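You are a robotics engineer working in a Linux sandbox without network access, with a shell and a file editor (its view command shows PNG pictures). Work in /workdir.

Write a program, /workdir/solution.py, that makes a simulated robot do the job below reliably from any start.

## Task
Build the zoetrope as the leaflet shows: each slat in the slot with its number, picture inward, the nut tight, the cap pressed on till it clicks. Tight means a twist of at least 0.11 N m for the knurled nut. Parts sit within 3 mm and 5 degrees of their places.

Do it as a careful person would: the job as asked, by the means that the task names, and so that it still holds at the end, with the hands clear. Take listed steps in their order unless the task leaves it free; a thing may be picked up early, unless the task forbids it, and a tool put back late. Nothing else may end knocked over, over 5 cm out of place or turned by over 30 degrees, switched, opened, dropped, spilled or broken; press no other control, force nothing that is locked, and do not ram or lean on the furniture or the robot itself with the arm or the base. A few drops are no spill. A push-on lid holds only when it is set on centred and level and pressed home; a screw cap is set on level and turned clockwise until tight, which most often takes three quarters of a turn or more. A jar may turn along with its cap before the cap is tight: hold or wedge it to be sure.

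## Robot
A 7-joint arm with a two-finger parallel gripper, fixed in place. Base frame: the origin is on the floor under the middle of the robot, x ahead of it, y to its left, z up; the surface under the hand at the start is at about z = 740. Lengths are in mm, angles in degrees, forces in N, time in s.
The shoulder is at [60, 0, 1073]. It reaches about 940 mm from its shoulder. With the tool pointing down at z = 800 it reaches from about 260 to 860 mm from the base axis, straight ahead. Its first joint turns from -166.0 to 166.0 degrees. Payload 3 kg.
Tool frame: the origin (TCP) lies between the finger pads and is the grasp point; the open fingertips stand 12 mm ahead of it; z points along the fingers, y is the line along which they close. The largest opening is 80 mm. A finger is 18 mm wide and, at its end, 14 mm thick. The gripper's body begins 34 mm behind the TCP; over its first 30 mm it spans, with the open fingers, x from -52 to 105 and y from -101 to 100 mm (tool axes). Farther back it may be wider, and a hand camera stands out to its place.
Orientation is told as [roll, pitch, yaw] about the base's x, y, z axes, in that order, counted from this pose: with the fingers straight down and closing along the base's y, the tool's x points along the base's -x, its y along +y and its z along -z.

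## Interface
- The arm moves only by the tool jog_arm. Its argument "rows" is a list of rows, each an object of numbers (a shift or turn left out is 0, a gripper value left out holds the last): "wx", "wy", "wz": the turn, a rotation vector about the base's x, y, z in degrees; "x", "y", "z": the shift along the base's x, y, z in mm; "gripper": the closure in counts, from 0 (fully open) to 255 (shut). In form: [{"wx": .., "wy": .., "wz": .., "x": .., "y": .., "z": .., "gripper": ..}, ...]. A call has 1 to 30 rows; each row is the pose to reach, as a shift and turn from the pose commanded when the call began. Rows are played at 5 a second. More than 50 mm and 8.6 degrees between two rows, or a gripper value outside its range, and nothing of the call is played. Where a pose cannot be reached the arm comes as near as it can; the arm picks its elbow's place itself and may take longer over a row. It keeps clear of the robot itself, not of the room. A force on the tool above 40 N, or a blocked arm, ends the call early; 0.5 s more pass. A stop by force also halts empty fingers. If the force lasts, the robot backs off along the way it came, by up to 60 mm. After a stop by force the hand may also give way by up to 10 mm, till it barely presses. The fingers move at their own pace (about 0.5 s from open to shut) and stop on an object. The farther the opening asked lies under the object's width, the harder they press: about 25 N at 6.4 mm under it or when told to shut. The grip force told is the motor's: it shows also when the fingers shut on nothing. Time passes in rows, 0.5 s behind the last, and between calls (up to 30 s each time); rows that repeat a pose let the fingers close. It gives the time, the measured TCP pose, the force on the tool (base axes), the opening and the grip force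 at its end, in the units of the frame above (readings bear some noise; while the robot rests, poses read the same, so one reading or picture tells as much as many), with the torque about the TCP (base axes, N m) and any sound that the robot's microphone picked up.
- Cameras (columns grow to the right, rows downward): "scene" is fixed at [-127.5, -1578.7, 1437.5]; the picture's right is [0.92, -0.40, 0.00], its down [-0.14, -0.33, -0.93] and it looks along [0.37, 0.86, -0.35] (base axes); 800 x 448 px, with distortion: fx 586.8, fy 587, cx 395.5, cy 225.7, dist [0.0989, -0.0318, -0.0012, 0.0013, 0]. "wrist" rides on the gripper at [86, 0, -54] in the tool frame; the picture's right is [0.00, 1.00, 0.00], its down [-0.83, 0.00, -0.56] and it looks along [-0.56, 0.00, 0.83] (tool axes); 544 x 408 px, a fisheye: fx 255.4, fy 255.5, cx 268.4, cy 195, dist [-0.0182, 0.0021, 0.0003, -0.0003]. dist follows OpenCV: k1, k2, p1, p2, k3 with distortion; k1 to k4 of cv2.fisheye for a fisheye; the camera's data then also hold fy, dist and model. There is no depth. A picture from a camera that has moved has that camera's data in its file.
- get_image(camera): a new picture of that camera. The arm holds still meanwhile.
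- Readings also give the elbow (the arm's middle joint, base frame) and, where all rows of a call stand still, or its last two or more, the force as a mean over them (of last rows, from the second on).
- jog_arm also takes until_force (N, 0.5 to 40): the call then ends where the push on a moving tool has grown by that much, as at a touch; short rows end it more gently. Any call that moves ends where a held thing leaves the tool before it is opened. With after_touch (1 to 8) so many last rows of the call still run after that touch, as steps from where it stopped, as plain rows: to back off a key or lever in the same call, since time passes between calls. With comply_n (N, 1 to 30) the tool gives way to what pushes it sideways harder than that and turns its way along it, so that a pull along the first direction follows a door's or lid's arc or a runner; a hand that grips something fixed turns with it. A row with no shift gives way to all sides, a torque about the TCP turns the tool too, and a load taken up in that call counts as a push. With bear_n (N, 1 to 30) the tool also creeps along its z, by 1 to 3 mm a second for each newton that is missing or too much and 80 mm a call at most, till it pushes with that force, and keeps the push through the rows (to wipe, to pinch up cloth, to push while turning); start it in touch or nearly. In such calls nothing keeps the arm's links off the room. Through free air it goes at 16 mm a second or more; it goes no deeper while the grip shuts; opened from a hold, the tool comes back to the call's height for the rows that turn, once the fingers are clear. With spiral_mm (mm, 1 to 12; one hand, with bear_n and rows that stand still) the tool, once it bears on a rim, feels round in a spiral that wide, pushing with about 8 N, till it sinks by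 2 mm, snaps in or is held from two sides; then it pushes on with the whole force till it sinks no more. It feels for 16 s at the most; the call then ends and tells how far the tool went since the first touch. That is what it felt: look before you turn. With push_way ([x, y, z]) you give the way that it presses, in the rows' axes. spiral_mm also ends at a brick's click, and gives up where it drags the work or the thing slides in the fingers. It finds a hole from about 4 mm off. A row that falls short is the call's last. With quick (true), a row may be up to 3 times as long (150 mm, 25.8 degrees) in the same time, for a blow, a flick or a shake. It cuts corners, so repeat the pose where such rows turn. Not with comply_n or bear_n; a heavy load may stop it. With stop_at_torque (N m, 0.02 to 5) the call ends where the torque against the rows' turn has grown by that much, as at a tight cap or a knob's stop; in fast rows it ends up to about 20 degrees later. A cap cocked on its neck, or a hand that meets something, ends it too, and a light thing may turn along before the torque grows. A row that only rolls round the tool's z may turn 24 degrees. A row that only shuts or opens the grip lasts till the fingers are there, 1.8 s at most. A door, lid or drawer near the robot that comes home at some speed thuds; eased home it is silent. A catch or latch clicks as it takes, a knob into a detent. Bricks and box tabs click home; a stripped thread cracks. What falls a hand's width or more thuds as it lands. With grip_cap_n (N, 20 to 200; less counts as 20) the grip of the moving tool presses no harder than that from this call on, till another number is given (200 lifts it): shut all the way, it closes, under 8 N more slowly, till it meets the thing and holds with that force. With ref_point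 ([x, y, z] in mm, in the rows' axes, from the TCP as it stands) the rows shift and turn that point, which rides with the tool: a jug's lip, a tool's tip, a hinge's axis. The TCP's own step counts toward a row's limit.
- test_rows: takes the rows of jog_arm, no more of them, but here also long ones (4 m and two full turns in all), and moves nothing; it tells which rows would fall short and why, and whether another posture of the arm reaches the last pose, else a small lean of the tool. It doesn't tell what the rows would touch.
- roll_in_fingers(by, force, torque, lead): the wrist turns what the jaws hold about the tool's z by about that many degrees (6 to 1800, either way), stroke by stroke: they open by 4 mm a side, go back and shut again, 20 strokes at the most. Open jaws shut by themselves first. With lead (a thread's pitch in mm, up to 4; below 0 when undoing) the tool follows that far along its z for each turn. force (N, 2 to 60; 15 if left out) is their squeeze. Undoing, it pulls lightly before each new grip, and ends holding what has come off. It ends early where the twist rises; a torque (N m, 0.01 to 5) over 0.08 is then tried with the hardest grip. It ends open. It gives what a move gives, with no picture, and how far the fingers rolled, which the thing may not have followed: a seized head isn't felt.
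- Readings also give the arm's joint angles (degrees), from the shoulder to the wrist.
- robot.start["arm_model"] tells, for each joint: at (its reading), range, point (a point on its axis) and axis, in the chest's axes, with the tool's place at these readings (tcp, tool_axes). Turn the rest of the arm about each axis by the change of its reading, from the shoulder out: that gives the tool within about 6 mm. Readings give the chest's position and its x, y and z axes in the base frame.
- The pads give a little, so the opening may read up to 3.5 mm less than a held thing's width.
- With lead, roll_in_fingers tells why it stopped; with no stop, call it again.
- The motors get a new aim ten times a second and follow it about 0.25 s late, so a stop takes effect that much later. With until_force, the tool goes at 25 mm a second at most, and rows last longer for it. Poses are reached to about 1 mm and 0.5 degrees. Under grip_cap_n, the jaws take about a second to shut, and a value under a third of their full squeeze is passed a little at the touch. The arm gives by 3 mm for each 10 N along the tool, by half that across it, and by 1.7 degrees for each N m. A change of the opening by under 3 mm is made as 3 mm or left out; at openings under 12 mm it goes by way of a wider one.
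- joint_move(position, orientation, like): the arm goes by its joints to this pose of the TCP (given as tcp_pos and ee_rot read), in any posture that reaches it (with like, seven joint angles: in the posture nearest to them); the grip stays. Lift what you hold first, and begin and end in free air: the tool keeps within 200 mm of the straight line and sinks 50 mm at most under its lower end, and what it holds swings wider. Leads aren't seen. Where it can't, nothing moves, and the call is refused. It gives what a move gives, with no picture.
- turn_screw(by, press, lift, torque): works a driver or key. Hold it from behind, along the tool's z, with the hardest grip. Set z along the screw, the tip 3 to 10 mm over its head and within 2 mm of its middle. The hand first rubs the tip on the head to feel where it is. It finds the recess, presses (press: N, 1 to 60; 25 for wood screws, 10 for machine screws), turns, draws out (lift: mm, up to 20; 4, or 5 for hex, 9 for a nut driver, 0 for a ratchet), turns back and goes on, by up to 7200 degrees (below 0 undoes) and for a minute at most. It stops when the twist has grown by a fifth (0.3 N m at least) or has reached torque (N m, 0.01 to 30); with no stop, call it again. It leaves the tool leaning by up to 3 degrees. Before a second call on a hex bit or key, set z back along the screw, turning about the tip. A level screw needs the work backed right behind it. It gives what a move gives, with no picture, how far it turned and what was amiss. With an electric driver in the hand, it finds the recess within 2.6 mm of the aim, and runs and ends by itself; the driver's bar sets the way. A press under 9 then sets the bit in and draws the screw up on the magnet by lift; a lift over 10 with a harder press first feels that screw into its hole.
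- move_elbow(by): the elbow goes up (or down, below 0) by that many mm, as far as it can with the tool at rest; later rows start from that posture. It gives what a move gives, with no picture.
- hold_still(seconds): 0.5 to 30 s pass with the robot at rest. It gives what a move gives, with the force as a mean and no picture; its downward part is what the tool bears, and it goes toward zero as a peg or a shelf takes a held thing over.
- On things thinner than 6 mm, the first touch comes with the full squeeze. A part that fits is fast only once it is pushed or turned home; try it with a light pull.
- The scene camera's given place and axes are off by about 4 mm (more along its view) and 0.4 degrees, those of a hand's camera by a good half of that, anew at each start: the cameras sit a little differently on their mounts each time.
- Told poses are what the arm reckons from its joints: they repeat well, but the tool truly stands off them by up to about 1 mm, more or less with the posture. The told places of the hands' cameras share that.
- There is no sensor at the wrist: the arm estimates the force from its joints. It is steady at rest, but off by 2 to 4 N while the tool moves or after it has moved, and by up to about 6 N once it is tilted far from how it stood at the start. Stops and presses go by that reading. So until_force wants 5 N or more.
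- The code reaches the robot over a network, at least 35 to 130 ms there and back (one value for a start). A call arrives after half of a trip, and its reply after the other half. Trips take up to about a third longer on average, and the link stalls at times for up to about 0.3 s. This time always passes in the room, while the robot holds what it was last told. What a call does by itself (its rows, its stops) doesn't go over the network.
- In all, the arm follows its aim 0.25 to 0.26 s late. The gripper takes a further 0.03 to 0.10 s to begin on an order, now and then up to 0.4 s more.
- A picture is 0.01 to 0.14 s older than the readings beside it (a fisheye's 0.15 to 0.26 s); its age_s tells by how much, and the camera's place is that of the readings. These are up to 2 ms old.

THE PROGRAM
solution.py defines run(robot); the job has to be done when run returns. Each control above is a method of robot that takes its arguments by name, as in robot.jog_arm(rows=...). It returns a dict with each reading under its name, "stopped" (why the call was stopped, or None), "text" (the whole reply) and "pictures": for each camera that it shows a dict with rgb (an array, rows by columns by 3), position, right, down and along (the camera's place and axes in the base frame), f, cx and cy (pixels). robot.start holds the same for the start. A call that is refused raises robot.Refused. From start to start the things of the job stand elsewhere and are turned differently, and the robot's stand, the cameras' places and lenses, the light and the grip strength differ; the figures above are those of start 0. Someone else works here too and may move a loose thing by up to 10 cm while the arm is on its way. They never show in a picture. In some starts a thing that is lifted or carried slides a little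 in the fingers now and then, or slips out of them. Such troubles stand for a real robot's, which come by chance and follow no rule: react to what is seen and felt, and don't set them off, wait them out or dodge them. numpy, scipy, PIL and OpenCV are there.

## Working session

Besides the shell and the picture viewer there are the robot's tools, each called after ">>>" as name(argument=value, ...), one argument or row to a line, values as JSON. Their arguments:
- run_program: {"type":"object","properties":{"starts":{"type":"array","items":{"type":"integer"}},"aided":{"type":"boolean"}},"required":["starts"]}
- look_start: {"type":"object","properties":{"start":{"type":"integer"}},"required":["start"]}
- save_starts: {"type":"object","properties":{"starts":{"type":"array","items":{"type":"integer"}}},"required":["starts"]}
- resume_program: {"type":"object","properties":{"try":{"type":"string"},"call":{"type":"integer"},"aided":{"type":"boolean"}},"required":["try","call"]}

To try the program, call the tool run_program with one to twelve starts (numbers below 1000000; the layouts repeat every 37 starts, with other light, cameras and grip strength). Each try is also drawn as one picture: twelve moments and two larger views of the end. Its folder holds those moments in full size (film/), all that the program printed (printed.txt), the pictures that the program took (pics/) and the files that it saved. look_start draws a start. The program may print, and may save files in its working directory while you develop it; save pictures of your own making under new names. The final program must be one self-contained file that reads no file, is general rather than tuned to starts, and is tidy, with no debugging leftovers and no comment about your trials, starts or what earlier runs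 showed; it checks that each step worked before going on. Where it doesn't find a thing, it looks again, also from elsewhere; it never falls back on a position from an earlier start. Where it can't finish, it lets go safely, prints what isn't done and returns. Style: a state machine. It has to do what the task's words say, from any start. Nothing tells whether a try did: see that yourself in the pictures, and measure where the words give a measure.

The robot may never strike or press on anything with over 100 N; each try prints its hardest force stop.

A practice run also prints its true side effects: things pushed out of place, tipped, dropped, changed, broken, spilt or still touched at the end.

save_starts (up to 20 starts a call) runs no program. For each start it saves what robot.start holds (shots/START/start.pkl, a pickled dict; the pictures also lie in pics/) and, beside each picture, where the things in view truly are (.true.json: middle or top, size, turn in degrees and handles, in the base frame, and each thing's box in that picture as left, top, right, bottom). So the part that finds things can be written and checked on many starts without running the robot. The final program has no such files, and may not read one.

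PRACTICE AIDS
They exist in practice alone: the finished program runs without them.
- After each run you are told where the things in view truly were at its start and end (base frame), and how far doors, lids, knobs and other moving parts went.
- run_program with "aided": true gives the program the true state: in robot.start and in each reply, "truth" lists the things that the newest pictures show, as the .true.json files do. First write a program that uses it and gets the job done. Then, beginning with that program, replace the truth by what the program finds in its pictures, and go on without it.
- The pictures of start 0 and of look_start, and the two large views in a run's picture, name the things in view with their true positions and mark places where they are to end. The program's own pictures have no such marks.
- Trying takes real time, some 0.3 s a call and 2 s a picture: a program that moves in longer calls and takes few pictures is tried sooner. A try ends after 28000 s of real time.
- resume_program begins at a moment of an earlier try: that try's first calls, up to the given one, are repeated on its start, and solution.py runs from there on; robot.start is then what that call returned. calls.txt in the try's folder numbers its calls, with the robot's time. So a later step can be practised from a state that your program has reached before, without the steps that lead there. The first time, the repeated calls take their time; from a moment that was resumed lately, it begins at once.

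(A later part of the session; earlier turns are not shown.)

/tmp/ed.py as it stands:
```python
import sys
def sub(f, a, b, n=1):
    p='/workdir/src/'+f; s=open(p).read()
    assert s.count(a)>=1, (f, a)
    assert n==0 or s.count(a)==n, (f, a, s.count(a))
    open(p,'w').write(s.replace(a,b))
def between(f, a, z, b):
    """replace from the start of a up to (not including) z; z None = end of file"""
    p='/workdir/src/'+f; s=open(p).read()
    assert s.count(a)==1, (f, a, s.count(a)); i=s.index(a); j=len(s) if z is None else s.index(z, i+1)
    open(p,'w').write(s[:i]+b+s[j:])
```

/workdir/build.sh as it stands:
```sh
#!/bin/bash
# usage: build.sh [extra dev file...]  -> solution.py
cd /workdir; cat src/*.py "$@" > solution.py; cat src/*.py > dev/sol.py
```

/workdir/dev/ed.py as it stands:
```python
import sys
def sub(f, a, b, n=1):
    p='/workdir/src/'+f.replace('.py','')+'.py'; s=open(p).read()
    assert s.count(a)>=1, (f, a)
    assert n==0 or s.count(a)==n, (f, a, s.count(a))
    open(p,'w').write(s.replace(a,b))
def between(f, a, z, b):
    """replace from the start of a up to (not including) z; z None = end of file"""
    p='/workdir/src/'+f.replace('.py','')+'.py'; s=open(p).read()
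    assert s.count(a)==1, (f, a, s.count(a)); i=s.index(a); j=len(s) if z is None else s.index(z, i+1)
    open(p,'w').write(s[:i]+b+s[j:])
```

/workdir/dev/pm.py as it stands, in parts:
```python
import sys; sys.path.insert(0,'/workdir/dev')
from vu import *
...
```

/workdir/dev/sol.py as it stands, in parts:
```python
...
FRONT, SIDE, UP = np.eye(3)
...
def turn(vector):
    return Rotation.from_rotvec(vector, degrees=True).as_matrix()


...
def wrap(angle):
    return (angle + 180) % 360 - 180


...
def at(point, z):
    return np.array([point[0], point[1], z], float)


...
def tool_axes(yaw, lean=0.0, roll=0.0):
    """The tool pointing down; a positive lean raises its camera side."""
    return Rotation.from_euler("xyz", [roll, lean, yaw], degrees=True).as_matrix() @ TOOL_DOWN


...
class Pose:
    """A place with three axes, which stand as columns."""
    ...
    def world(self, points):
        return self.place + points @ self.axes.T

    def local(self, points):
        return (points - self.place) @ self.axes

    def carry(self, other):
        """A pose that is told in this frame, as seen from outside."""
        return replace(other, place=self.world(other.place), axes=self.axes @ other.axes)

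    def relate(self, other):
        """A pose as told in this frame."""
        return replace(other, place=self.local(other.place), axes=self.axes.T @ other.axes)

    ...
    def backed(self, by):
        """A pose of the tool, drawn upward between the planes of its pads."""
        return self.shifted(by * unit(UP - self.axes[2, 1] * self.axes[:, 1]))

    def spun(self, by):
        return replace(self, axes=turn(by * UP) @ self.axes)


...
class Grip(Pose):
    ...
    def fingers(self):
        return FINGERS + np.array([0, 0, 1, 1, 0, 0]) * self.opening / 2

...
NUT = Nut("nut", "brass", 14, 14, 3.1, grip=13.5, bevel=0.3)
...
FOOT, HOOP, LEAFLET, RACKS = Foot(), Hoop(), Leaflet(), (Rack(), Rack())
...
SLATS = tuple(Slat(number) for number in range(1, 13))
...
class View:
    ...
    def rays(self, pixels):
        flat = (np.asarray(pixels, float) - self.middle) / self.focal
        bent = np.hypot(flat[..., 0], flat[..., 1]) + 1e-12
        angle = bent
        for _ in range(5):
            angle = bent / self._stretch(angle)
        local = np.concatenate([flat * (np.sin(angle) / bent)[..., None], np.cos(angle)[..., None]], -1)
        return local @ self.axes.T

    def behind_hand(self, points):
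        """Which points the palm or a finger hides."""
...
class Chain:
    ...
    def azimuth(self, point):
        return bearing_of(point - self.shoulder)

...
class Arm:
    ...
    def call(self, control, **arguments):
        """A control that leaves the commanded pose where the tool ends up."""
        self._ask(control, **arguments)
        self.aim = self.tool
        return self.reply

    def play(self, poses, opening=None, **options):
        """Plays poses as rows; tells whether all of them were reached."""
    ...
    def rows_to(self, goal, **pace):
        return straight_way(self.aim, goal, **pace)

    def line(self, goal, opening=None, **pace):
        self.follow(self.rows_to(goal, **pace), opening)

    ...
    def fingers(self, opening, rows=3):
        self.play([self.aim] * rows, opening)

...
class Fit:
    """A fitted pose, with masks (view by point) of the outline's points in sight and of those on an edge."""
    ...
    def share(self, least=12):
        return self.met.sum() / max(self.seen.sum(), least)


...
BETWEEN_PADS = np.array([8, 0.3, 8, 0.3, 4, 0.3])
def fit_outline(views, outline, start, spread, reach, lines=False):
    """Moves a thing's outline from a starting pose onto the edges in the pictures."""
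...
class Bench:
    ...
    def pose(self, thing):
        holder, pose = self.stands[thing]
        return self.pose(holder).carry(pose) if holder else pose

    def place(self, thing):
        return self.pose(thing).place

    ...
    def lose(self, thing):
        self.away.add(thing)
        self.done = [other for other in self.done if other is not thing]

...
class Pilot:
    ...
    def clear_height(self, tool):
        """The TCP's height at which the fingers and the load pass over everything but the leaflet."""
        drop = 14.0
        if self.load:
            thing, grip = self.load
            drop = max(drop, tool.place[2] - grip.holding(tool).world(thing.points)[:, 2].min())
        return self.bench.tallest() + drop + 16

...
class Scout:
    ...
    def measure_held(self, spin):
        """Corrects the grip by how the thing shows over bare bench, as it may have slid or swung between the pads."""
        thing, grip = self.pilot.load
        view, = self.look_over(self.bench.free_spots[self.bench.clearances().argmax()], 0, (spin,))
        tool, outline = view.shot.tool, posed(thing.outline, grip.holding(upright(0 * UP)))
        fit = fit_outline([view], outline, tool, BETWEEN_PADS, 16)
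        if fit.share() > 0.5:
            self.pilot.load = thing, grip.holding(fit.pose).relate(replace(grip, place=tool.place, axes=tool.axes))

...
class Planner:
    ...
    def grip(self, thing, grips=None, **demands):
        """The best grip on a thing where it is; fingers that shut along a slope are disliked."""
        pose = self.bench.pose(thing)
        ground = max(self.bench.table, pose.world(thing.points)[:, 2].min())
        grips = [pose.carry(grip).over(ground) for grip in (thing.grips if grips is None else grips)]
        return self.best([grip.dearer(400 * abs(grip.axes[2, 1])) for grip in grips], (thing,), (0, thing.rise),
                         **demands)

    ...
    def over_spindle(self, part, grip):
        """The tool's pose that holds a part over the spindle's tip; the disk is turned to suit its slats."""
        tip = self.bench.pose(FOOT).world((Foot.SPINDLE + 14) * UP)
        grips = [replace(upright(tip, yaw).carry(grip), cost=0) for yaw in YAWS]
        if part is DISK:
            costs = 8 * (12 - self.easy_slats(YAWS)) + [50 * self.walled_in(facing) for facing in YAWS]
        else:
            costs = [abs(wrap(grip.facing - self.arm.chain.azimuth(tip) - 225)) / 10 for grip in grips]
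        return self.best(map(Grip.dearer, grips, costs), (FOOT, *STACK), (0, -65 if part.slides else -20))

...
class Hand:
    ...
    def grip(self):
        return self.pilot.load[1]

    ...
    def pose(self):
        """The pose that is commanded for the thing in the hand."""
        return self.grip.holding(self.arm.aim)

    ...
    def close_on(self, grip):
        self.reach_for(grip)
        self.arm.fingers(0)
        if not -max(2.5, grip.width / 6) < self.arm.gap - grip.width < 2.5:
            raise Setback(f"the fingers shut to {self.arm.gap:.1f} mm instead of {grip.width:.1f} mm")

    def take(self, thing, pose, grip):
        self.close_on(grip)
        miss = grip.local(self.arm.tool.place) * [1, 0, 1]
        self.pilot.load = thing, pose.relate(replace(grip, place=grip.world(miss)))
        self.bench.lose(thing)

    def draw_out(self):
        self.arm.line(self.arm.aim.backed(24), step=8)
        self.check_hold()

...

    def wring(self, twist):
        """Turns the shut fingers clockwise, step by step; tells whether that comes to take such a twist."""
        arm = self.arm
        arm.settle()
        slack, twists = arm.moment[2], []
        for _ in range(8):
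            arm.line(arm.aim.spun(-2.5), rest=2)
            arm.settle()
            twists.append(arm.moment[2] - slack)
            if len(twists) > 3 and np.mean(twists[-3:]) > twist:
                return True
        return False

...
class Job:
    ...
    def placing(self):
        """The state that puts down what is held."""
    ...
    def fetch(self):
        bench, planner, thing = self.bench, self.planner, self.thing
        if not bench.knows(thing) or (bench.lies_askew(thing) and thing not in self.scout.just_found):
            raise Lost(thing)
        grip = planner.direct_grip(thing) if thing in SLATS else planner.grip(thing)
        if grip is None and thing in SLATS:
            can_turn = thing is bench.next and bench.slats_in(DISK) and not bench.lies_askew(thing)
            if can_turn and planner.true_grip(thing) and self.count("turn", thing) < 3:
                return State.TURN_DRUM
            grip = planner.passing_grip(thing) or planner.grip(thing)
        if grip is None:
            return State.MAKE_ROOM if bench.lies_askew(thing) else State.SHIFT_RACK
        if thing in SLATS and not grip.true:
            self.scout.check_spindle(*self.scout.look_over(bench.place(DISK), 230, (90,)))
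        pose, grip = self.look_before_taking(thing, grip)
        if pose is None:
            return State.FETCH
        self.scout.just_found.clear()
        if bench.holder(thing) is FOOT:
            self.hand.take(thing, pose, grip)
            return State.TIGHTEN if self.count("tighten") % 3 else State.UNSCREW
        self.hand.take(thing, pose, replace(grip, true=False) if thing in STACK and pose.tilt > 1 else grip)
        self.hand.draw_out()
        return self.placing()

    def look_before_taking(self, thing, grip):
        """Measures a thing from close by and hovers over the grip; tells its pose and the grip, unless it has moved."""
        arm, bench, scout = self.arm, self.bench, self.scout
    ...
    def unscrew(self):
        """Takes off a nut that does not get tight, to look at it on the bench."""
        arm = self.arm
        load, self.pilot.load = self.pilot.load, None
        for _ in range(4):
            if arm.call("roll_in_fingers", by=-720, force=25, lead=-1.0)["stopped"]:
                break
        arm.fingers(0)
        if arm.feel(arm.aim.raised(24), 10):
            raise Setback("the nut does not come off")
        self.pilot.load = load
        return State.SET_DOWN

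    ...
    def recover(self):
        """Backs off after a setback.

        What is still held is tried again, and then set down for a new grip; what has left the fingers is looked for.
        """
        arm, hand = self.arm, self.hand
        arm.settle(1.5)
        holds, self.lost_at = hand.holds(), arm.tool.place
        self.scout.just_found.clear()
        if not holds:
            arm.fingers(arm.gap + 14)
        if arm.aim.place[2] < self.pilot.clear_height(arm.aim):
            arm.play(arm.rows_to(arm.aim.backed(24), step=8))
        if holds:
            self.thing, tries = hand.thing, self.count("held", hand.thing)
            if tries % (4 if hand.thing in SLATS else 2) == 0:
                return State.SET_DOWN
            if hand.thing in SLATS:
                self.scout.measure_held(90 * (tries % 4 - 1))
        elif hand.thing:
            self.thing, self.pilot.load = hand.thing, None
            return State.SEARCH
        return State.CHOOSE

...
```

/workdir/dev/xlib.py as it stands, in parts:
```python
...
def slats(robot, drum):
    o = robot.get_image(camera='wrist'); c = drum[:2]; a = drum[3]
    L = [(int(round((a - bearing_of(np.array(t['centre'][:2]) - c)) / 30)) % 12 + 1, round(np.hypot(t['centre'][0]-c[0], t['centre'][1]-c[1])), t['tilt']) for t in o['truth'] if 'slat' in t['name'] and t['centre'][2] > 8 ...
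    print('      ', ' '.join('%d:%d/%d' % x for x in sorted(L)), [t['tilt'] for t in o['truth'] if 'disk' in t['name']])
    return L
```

```bash
cd /workdir; cat dev/y14.py; cat dev/sm.sh dev/lg.sh; cat dev/t61.py; grep -n "roll_in" -A1 runs/064_start210/calls.txt | head -20; grep -n "roll_in" runs/064_start200/calls.txt | head
```

```text
def run(robot):
    def show(tag, o): print('##', tag, o.get('t'), o.get('tcp_pos'), o.get('ee_rot'), o.get('joint angles'), o.get('finger_gap'), o.get('stopped'), '|', ' / '.join(l for l in o['text'].split('\n') if not l.startswith(('t:', 'tcp', 'ee_', 'wrist_f', 'moment', 'finger_', 'grasp', 'joint ang', 'chest', 'truth', 'mean')))[:500])
    def attempt(tag, name, **k):
        try: show(tag, getattr(robot, name)(**k))
        except robot.Refused as e: print('## refused', tag, e)
    attempt('open', 'jog_arm', rows=[{'gripper': 120}] * 3)
    attempt('turn', 'jog_arm', rows=[{'wz': 8 * k} for k in range(1, 11)])
    attempt('test', 'test_rows', rows=[{'z': 100}])
    attempt('elbow up', 'move_elbow', by=100)
    attempt('test', 'test_rows', rows=[{'z': 100}])
    attempt('turn', 'jog_arm', rows=[{'wz': 8 * k} for k in range(1, 23)])
    attempt('elbow up', 'move_elbow', by=100)
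    for by in (180, 360, 720):
        attempt('roll', 'roll_in_fingers', by=by, force=15, torque=0.16, lead=1.0)
#!/bin/bash
# one line per start of a run
for d in /workdir/runs/$1_start*; do f=$d/log.txt
echo "$(basename $d): $(grep -c TROUBLE $f) troubles, $(grep -c '^STRAIGHTEN' $f) straighten, $(grep -c '^INSPECT' $f) inspect, t=$(grep -o ' t=[0-9]*' $f | tail -1 | cut -d= -f2), $(grep 'END calls' $f) | $(grep -h 'Stopped\|Built\|BUDGET\|Traceback' $f | cut -c1-150) | $(grep '   hoop' $f | tail -1) | maxlean $(grep leans $f | tail -1 | sed 's/.*\[//; s/\].*//' | tr -s ' ' '\n' | tr -d '-' | sort -g | tail -1)"
done
#!/bin/bash
# short view of a run's logs
for d in /workdir/runs/$1_start${2:-*}; do echo "== $(basename $d)"; grep -v '^FETCH\|^SEAT_SLAT\|^THREAD\|^TIGHTEN\|^PRESS\|^SURVEY\|^STRAIGHTEN\|slow \|heard: snap\|rose to the torque\|sink 1[78]\.. of 24\|sink [678]\.. of 12\|^RECOVER\|^SEAT_HOOP\|^INSPECT\|   grip \|twist\|HAND\|leans' $d/log.txt | sed 's/; the commanded pose is now the measured one//' | uniq | cut -c1-${3:-170}; grep leans $d/log.txt | tail -1; done
from t18 import *
ims=[]
for run,i in (('064_start206',70),('064_start206',71),('064_start206',60),('063_start193',91),('063_start193',96)):
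    job=job_at(run,i); v=P(run,i)
    if not job.pilot.load: continue
    thing,grip=job.pilot.load
    tool, outline = v.shot.tool, posed(thing.outline, grip.holding(upright(0 * UP)))
    fits=[fit_outline([v], outline, tool.carry(Pose(0*UP,turn(s*SIDE))), BETWEEN_PADS, 16) for s in (0,8,-8,16,-16,24,-24)]
    t=min([t for t in v.truth if 'slat' in t['name']],key=lambda t:np.linalg.norm(t['centre']-tool.place))
    print(run,i,'true tilt',t['tilt'],[(round(f.share(),2),round(grip.holding(f.pose).tilt),round(np.linalg.norm(grip.holding(f.pose).world(thing.middle)-t['centre']))) for f in fits])
    ims.append(draw(v,outline,max(fits,key=Fit.share),s=1))
out(ims,3)
203:203 321.6 s roll_in_fingers
204-204 322.4 s jog_arm
273:273 474.5 s roll_in_fingers
275:275 525.1 s roll_in_fingers
277:277 575.7 s roll_in_fingers
279:279 588.1 s roll_in_fingers
```

```bash
cd /workdir; cat runs/066*/log.txt | tail -40; dev/lg.sh 064 206 | cut -c1-200 | head -90
```

```text
## open 323.0 [270.5, 263.7, 870.9] [-0.2, 0.2, -103.9] [-12.3, -28.1, 75.8, 163.7, 52.4, 35.5, 119.1] 42.5 None | elbow: [-51.1, 106.1, 1361.1] / joints allow a turn about the tool's z of: [0.0, -360.0]
## turn 325.5 [270.5, 263.7, 871.3] [-0.2, 0.5, -23.5] [-3.0, -19.3, 63.7, 165.2, 38.2, 29.4, 48.3] 42.5 None | elbow: [-6.2, 78.0, 1382.9] / joints allow a turn about the tool's z of: [60.0, -280.0]
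## test None None None None None None | every row is in reach
## elbow up 327.2 [270.2, 263.7, 871.1] [-0.2, 0.4, -23.7] [28.9, -11.5, 25.8, 167.1, 13.2, 24.2, 65.9] 42.5 None | elbow: [51.2, 35.7, 1397.0] / out of reach, approached as far as the arm can: row 1
## test None None None None None None | every row is in reach
## turn 332.3 [270.3, 263.9, 871.2] [-0.2, 0.2, 152.2] [51.9, -10.7, -0.6, 167.7, -0.6, 22.8, -100.3] 42.5 None | elbow: [73.9, 17.2, 1399.2] / joints allow a turn about the tool's z of: [250.0, -120.0]
## elbow up 333.1 [270.4, 263.9, 871.2] [-0.2, 0.2, 152.0] [51.9, -10.7, -0.5, 167.7, -0.5, 22.8, -100.1] 42.5 None | elbow: [73.9, 17.2, 1399.2] / out of reach, approached as far as the arm can: row 1
## roll 341.6 [270.5, 263.8, 870.7] [0.0, -0.4, -27.9] [25.9, -11.8, 29.4, 167.3, 13.6, 23.5, 70.2] 41.8 None | elbow: [48.0, 39.0, 1397.0] / fingers rolled: 180.0 / strokes: 2
## roll 368.6 [270.2, 263.7, 869.7] [-0.2, -0.6, -28.1] [23.9, -11.7, 31.8, 167.2, 14.0, 23.5, 70.4] 40.8 None | elbow: [45.9, 41.0, 1397.0] / fingers rolled: 360.0 / strokes: 3
## roll 417.0 [270.1, 264.0, 868.5] [-0.8, -0.8, -28.9] [21.6, -11.6, 34.2, 166.9, 13.9, 24.1, 71.3] 40.5 None | elbow: [46.1, 44.0, 1396.0] / fingers rolled: 720.0 / strokes: 5
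== 064_start206
   ! 335 jog_arm t=613 [568.2, -292.9, 1014.0] 0.0 stopped in row 6: the held thing left the tool [] -1.0 
  TROUBLE a move ended early: stopped in row 6: the held thing left the tool
SEARCH slat 4 t=618 p=50 c=338
   hunt p54 0.88 0.88 0.15 0.11 0.05 0.00 -0.51 [ 639. -388.  741.] tilt 90 true tilt 90 err [ 0.  1. -1.]
   hunt p59 0.92 0.91 0.91 0.91 [ 640. -388.  741.] tilt 90 true tilt 90 err [ 1.  1. -1.]
   confirm 0.92 [ 640. -388.  741.] tilt 90 true tilt 90 err [ 1.  1. -1.]
   FOUND slat 4 None [ 640. -388.  742.] tilt 90 true tilt 90 err [ 1.  1. -0.]
SET_DOWN slat 4 t=696 p=60 c=384
   down at [ 632. -429.  756.] tool tilt 22 thing tilt 90
  TROUBLE the slat 4 is not where it was
SEARCH slat 4 t=710 p=60 c=392
   hunt p64 0.93 0.93 0.93 0.93 0.15 0.06 0.03 [ 610. -429.  741.] tilt 90 true tilt 90 err [ 1.  1. -1.]
   hunt p69 0.78 0.78 0.78 0.77 [ 610. -429.  741.] tilt 90 true tilt 90 err [ 1.  1. -1.]
   confirm 0.78 [ 610. -429.  741.] tilt 90 true tilt 90 err [ 1.  1. -1.]
   FOUND slat 4 None [ 610. -429.  742.] tilt 90 true tilt 90 err [ 1.  1. -0.]
   sink -5.3 of 5.5 [ 352.6 -415.2  822. ] [1.1, 0.7, 0.0]
  TROUBLE the fingers shut to 0.0 mm instead of 5.0 mm
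GIVE_UP slat 4 t=1176 p=96 c=733
Stopped, as the fingers shut to 0.0 mm instead of 5.0 mm. Not done: slat 4, slat 5, slat 6, slat 7, slat 8, slat 9, slat 10, slat 11, slat 12, hoop
END calls 735 done 9
   leans [0.6 0.1 0.8] p 74
```

```bash
cd /workdir; grep -n "slat 4" -A3 runs/064_start206/log.txt | cut -c1-200 | sed -n 1,60p; grep -h "False$" runs/0[56]*/log.txt | grep slat | sort | uniq -c | sort -rn | head -40
```

```text
31:FETCH slat 4 t=595 p=49 c=320
32:SEAT_SLAT slat 4 t=612 p=50 c=334
33-   ! 335 jog_arm t=613 [568.2, -292.9, 1014.0] 0.0 stopped in row 6: the held thing left the tool; the commanded pose is now the measured one [] -1.0 
34-  TROUBLE a move ended early: stopped in row 6: the held thing left the tool; the commanded pose is now the measured one
35:RECOVER slat 4 t=613 p=50 c=335
36-  TROUBLE a move ended early: stopped in row 6: the held thing left the tool; the commanded pose is now the measured one
37:SEARCH slat 4 t=618 p=50 c=338
38-   hunt p54 0.88 0.88 0.15 0.11 0.05 0.00 -0.51 [ 639. -388.  741.] tilt 90 true tilt 90 err [ 0.  1. -1.]
39-   hunt p59 0.92 0.91 0.91 0.91 [ 640. -388.  741.] tilt 90 true tilt 90 err [ 1.  1. -1.]
40-   confirm 0.92 [ 640. -388.  741.] tilt 90 true tilt 90 err [ 1.  1. -1.]
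41:   FOUND slat 4 None [ 640. -388.  742.] tilt 90 true tilt 90 err [ 1.  1. -0.]
42-   slow SEARCH 9
43:FETCH slat 4 t=671 p=59 c=372
44:   grip slat 4 tilt 22 cost 66 w 41 False
45:SEAT_SLAT slat 4 t=696 p=60 c=384
46:SET_DOWN slat 4 t=696 p=60 c=384
47-   down at [ 632. -429.  756.] tool tilt 22 thing tilt 90
48:FETCH slat 4 t=710 p=60 c=392
49:  TROUBLE the slat 4 is not where it was
50:SEARCH slat 4 t=710 p=60 c=392
51-   hunt p64 0.93 0.93 0.93 0.93 0.15 0.06 0.03 [ 610. -429.  741.] tilt 90 true tilt 90 err [ 1.  1. -1.]
52-   hunt p69 0.78 0.78 0.78 0.77 [ 610. -429.  741.] tilt 90 true tilt 90 err [ 1.  1. -1.]
53-   confirm 0.78 [ 610. -429.  741.] tilt 90 true tilt 90 err [ 1.  1. -1.]
54:   FOUND slat 4 None [ 610. -429.  742.] tilt 90 true tilt 90 err [ 1.  1. -0.]
55-   slow SEARCH 9
56:FETCH slat 4 t=772 p=69 c=433
57:   grip slat 4 tilt 34 cost 84 w 41 False
58:SEAT_SLAT slat 4 t=797 p=70 c=447
59:   HAND slat 4 p 70 off [2.2 0.5 7. ] tilt 13 gap 39.8
60:   HAND slat 4 p 71 off [1.6 0.8 6.6] tilt 13 gap 39.8
61-   sink -5.3 of 5.5 [ 352.6 -415.2  822. ] [1.1, 0.7, 0.0]
62-   leans [0.6 0.1 0.8] p 74
63:FETCH slat 4 t=842 p=74 c=472
64-  TROUBLE the fingers shut to 0.0 mm instead of 5.0 mm
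65:RECOVER slat 4 t=854 p=75 c=481
66:FETCH slat 4 t=859 p=75 c=484
67-  TROUBLE the fingers shut to 0.0 mm instead of 5.0 mm
68:RECOVER slat 4 t=870 p=76 c=493
69:FETCH slat 4 t=874 p=76 c=496
70-  TROUBLE the fingers shut to 0.0 mm instead of 5.0 mm
71:RECOVER slat 4 t=885 p=77 c=505
72:FETCH slat 4 t=889 p=77 c=508
73-  TROUBLE the fingers shut to 0.0 mm instead of 5.0 mm
74:RECOVER slat 4 t=900 p=78 c=517
75:FETCH slat 4 t=905 p=78 c=520
76-  TROUBLE the fingers shut to 0.0 mm instead of 5.0 mm
77:RECOVER slat 4 t=916 p=79 c=529
78:FETCH slat 4 t=920 p=79 c=532
79-  TROUBLE the fingers shut to 0.0 mm instead of 5.0 mm
80:RECOVER slat 4 t=931 p=80 c=541
81:FETCH slat 4 t=936 p=80 c=544
82-  TROUBLE the fingers shut to 0.0 mm instead of 5.0 mm
83:RECOVER slat 4 t=946 p=81 c=553
84:FETCH slat 4 t=951 p=81 c=556
85-  TROUBLE the fingers shut to 0.0 mm instead of 5.0 mm
86:RECOVER slat 4 t=962 p=82 c=565
87:FETCH slat 4 t=966 p=82 c=568
88-  TROUBLE the fingers shut to 0.0 mm instead of 5.0 mm
89:RECOVER slat 4 t=977 p=83 c=577
90:FETCH slat 4 t=981 p=83 c=580
      3    grip slat 7 tilt 34 cost 64 w 41 False
      1    grip slat 9 tilt 0 cost 101 w 41 False
      1    grip slat 8 tilt 1 cost 91 w 41 False
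      1    grip slat 7 tilt 34 cost 88 w 41 False
      1    grip slat 7 tilt 25 cost 141 w 41 False
      1    grip slat 5 tilt 9 cost 186 w 41 False
      1    grip slat 5 tilt 42 cost 79 w 41 False
      1    grip slat 5 tilt 18 cost 82 w 41 False
      1    grip slat 5 tilt 16 cost 179 w 41 False
      1    grip slat 5 tilt 1 cost 81 w 41 False
      1    grip slat 5 tilt 1 cost 78 w 41 False
      1    grip slat 4 tilt 34 cost 84 w 41 False
      1    grip slat 4 tilt 22 cost 66 w 41 False
      1    grip slat 2 tilt 42 cost 104 w 41 False
      1    grip slat 11 tilt 17 cost 70 w 41 False
      1    grip slat 1 tilt 34 cost 79 w 41 False
      1    grip slat 1 tilt 25 cost 152 w 41 False
```

```bash
cd /workdir; cp -r src src_064; cat > /tmp/e.py <<'EOF'
import sys; sys.path.insert(0,'/workdir/dev')
from ed import *
sub('80_plan', '''        """The tool's pose that holds a part over the spindle's tip; the disk is turned to suit its slats."""
''', '''        """The tool's pose that holds a part over the spindle's tip.

        The disk is turned to suit its slats, and the nut so that the wrist has room to run it down.
        """
''')
sub('80_plan', '''            costs = [abs(wrap(grip.facing - self.arm.chain.azimuth(tip) - 225)) / 10 for grip in grips]
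''', '''            liked = self.arm.chain.azimuth(tip) + (315 if part is NUT else 225)
            costs = [abs(wrap(grip.facing - liked)) / 10 for grip in grips]
''')
sub('85_hand', '''    def take(self, thing, pose, grip):
        self.close_on(grip)
        miss = grip.local(self.arm.tool.place) * [1, 0, 1]
        self.pilot.load = thing, pose.relate(replace(grip, place=grip.world(miss)))
        self.bench.lose(thing)
''', '''    def take(self, thing, pose, grip):
        self.bench.lose(thing)
        self.close_on(grip)
        miss = grip.local(self.arm.tool.place) * [1, 0, 1]
        self.pilot.load = thing, pose.relate(replace(grip, place=grip.world(miss)))
''')
sub('85_hand', '''    def wring(self, twist):
''', '''    def unwind(self, angle):
        """Turns the open fingers round the nut till the last joint stands at an angle that leaves room for strokes."""
        arm, by = self.arm, self.arm.joints[6] - angle
        if abs(by) > 30:
            arm.fingers(2 * NUT.radius + 14)
            for _ in range(2):
                arm.line(arm.aim.spun(by / 2), swing=8)

    def wring(self, twist):
''')
sub('90_job', '''        for _ in range(5):
            stopped = arm.call("roll_in_fingers", by=720, force=15, torque=0.16, lead=1.0)["stopped"]
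            arm.line(replace(arm.aim, place=at(bench.place(FOOT), min(arm.aim.place[2], highest))), step=3)
            if stopped:
                break
''', '''        self.hand.unwind(-135)
        for _ in range(5):
            stopped = arm.call("roll_in_fingers", by=720, force=15, torque=0.16, lead=1.0)["stopped"]
            self.hand.unwind(-135)
            arm.line(Pose(at(bench.place(FOOT), min(arm.aim.place[2], highest)), tool_axes(arm.aim.facing + 180)),
                     step=3)
            if stopped and "no room" not in stopped:
                break
''')
sub('90_job', '''        for _ in range(4):
            if arm.call("roll_in_fingers", by=-720''', '''        for _ in range(4):
            self.hand.unwind(45)
            if arm.call("roll_in_fingers", by=-720''')
sub('90_job', '''        self.hand.draw_out()
        return self.placing()
''', '''        self.hand.draw_out()
        if thing in SLATS and not grip.true:
            self.scout.measure_held(0)
        return self.placing()
''')
sub('90_job', '''        if arm.aim.place[2] < self.pilot.clear_height(arm.aim):
            arm.play(arm.rows_to(arm.aim.backed(24), step=8))
''', '''        if abs(arm.joints[2]) > 20:
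            with suppress(Setback):
                arm.call("move_elbow", by=100)
        if arm.aim.place[2] < self.pilot.clear_height(arm.aim):
            arm.play(arm.rows_to(arm.aim.backed(24), step=8))
''')
sub('78_scout', '''        fit = fit_outline([view], outline, tool, BETWEEN_PADS, 16)
        if fit.share() > 0.5:
''', '''        swings = (0,) if grip.true else (0, 8, -8, 16, -16, 24, -24)
        guesses = (tool.carry(Pose(0 * UP, turn(swing * SIDE))) for swing in swings)
        fit = max((fit_outline([view], outline, guess, BETWEEN_PADS, 16) for guess in guesses), key=Fit.share)
        if fit.share() > 0.5:
''')
EOF
python3 /tmp/e.py; grep -h "roll_in" runs/06*/log.txt | sed 's/.*\] [0-9.]* //' | cut -c1-110 | sed 's/[0-9.]\+/N/g' | sort | uniq -c; grep -h roll_in runs/064_start210/log.txt
```

```text
     16 
     13 the twist at the wrist rose to the torque asked for [] -N 
   ! 203 roll_in_fingers t=322 [270.6, 263.7, 870.9] 27.5 the arm has no room for the strokes [] 1.4 
```

```bash
cd /workdir; ./build.sh dev/rec.py; python3 -c "import ast;ast.parse(open('solution.py').read())"; awk 'length>120' src/*.py | head
```

```text
(no output)
```

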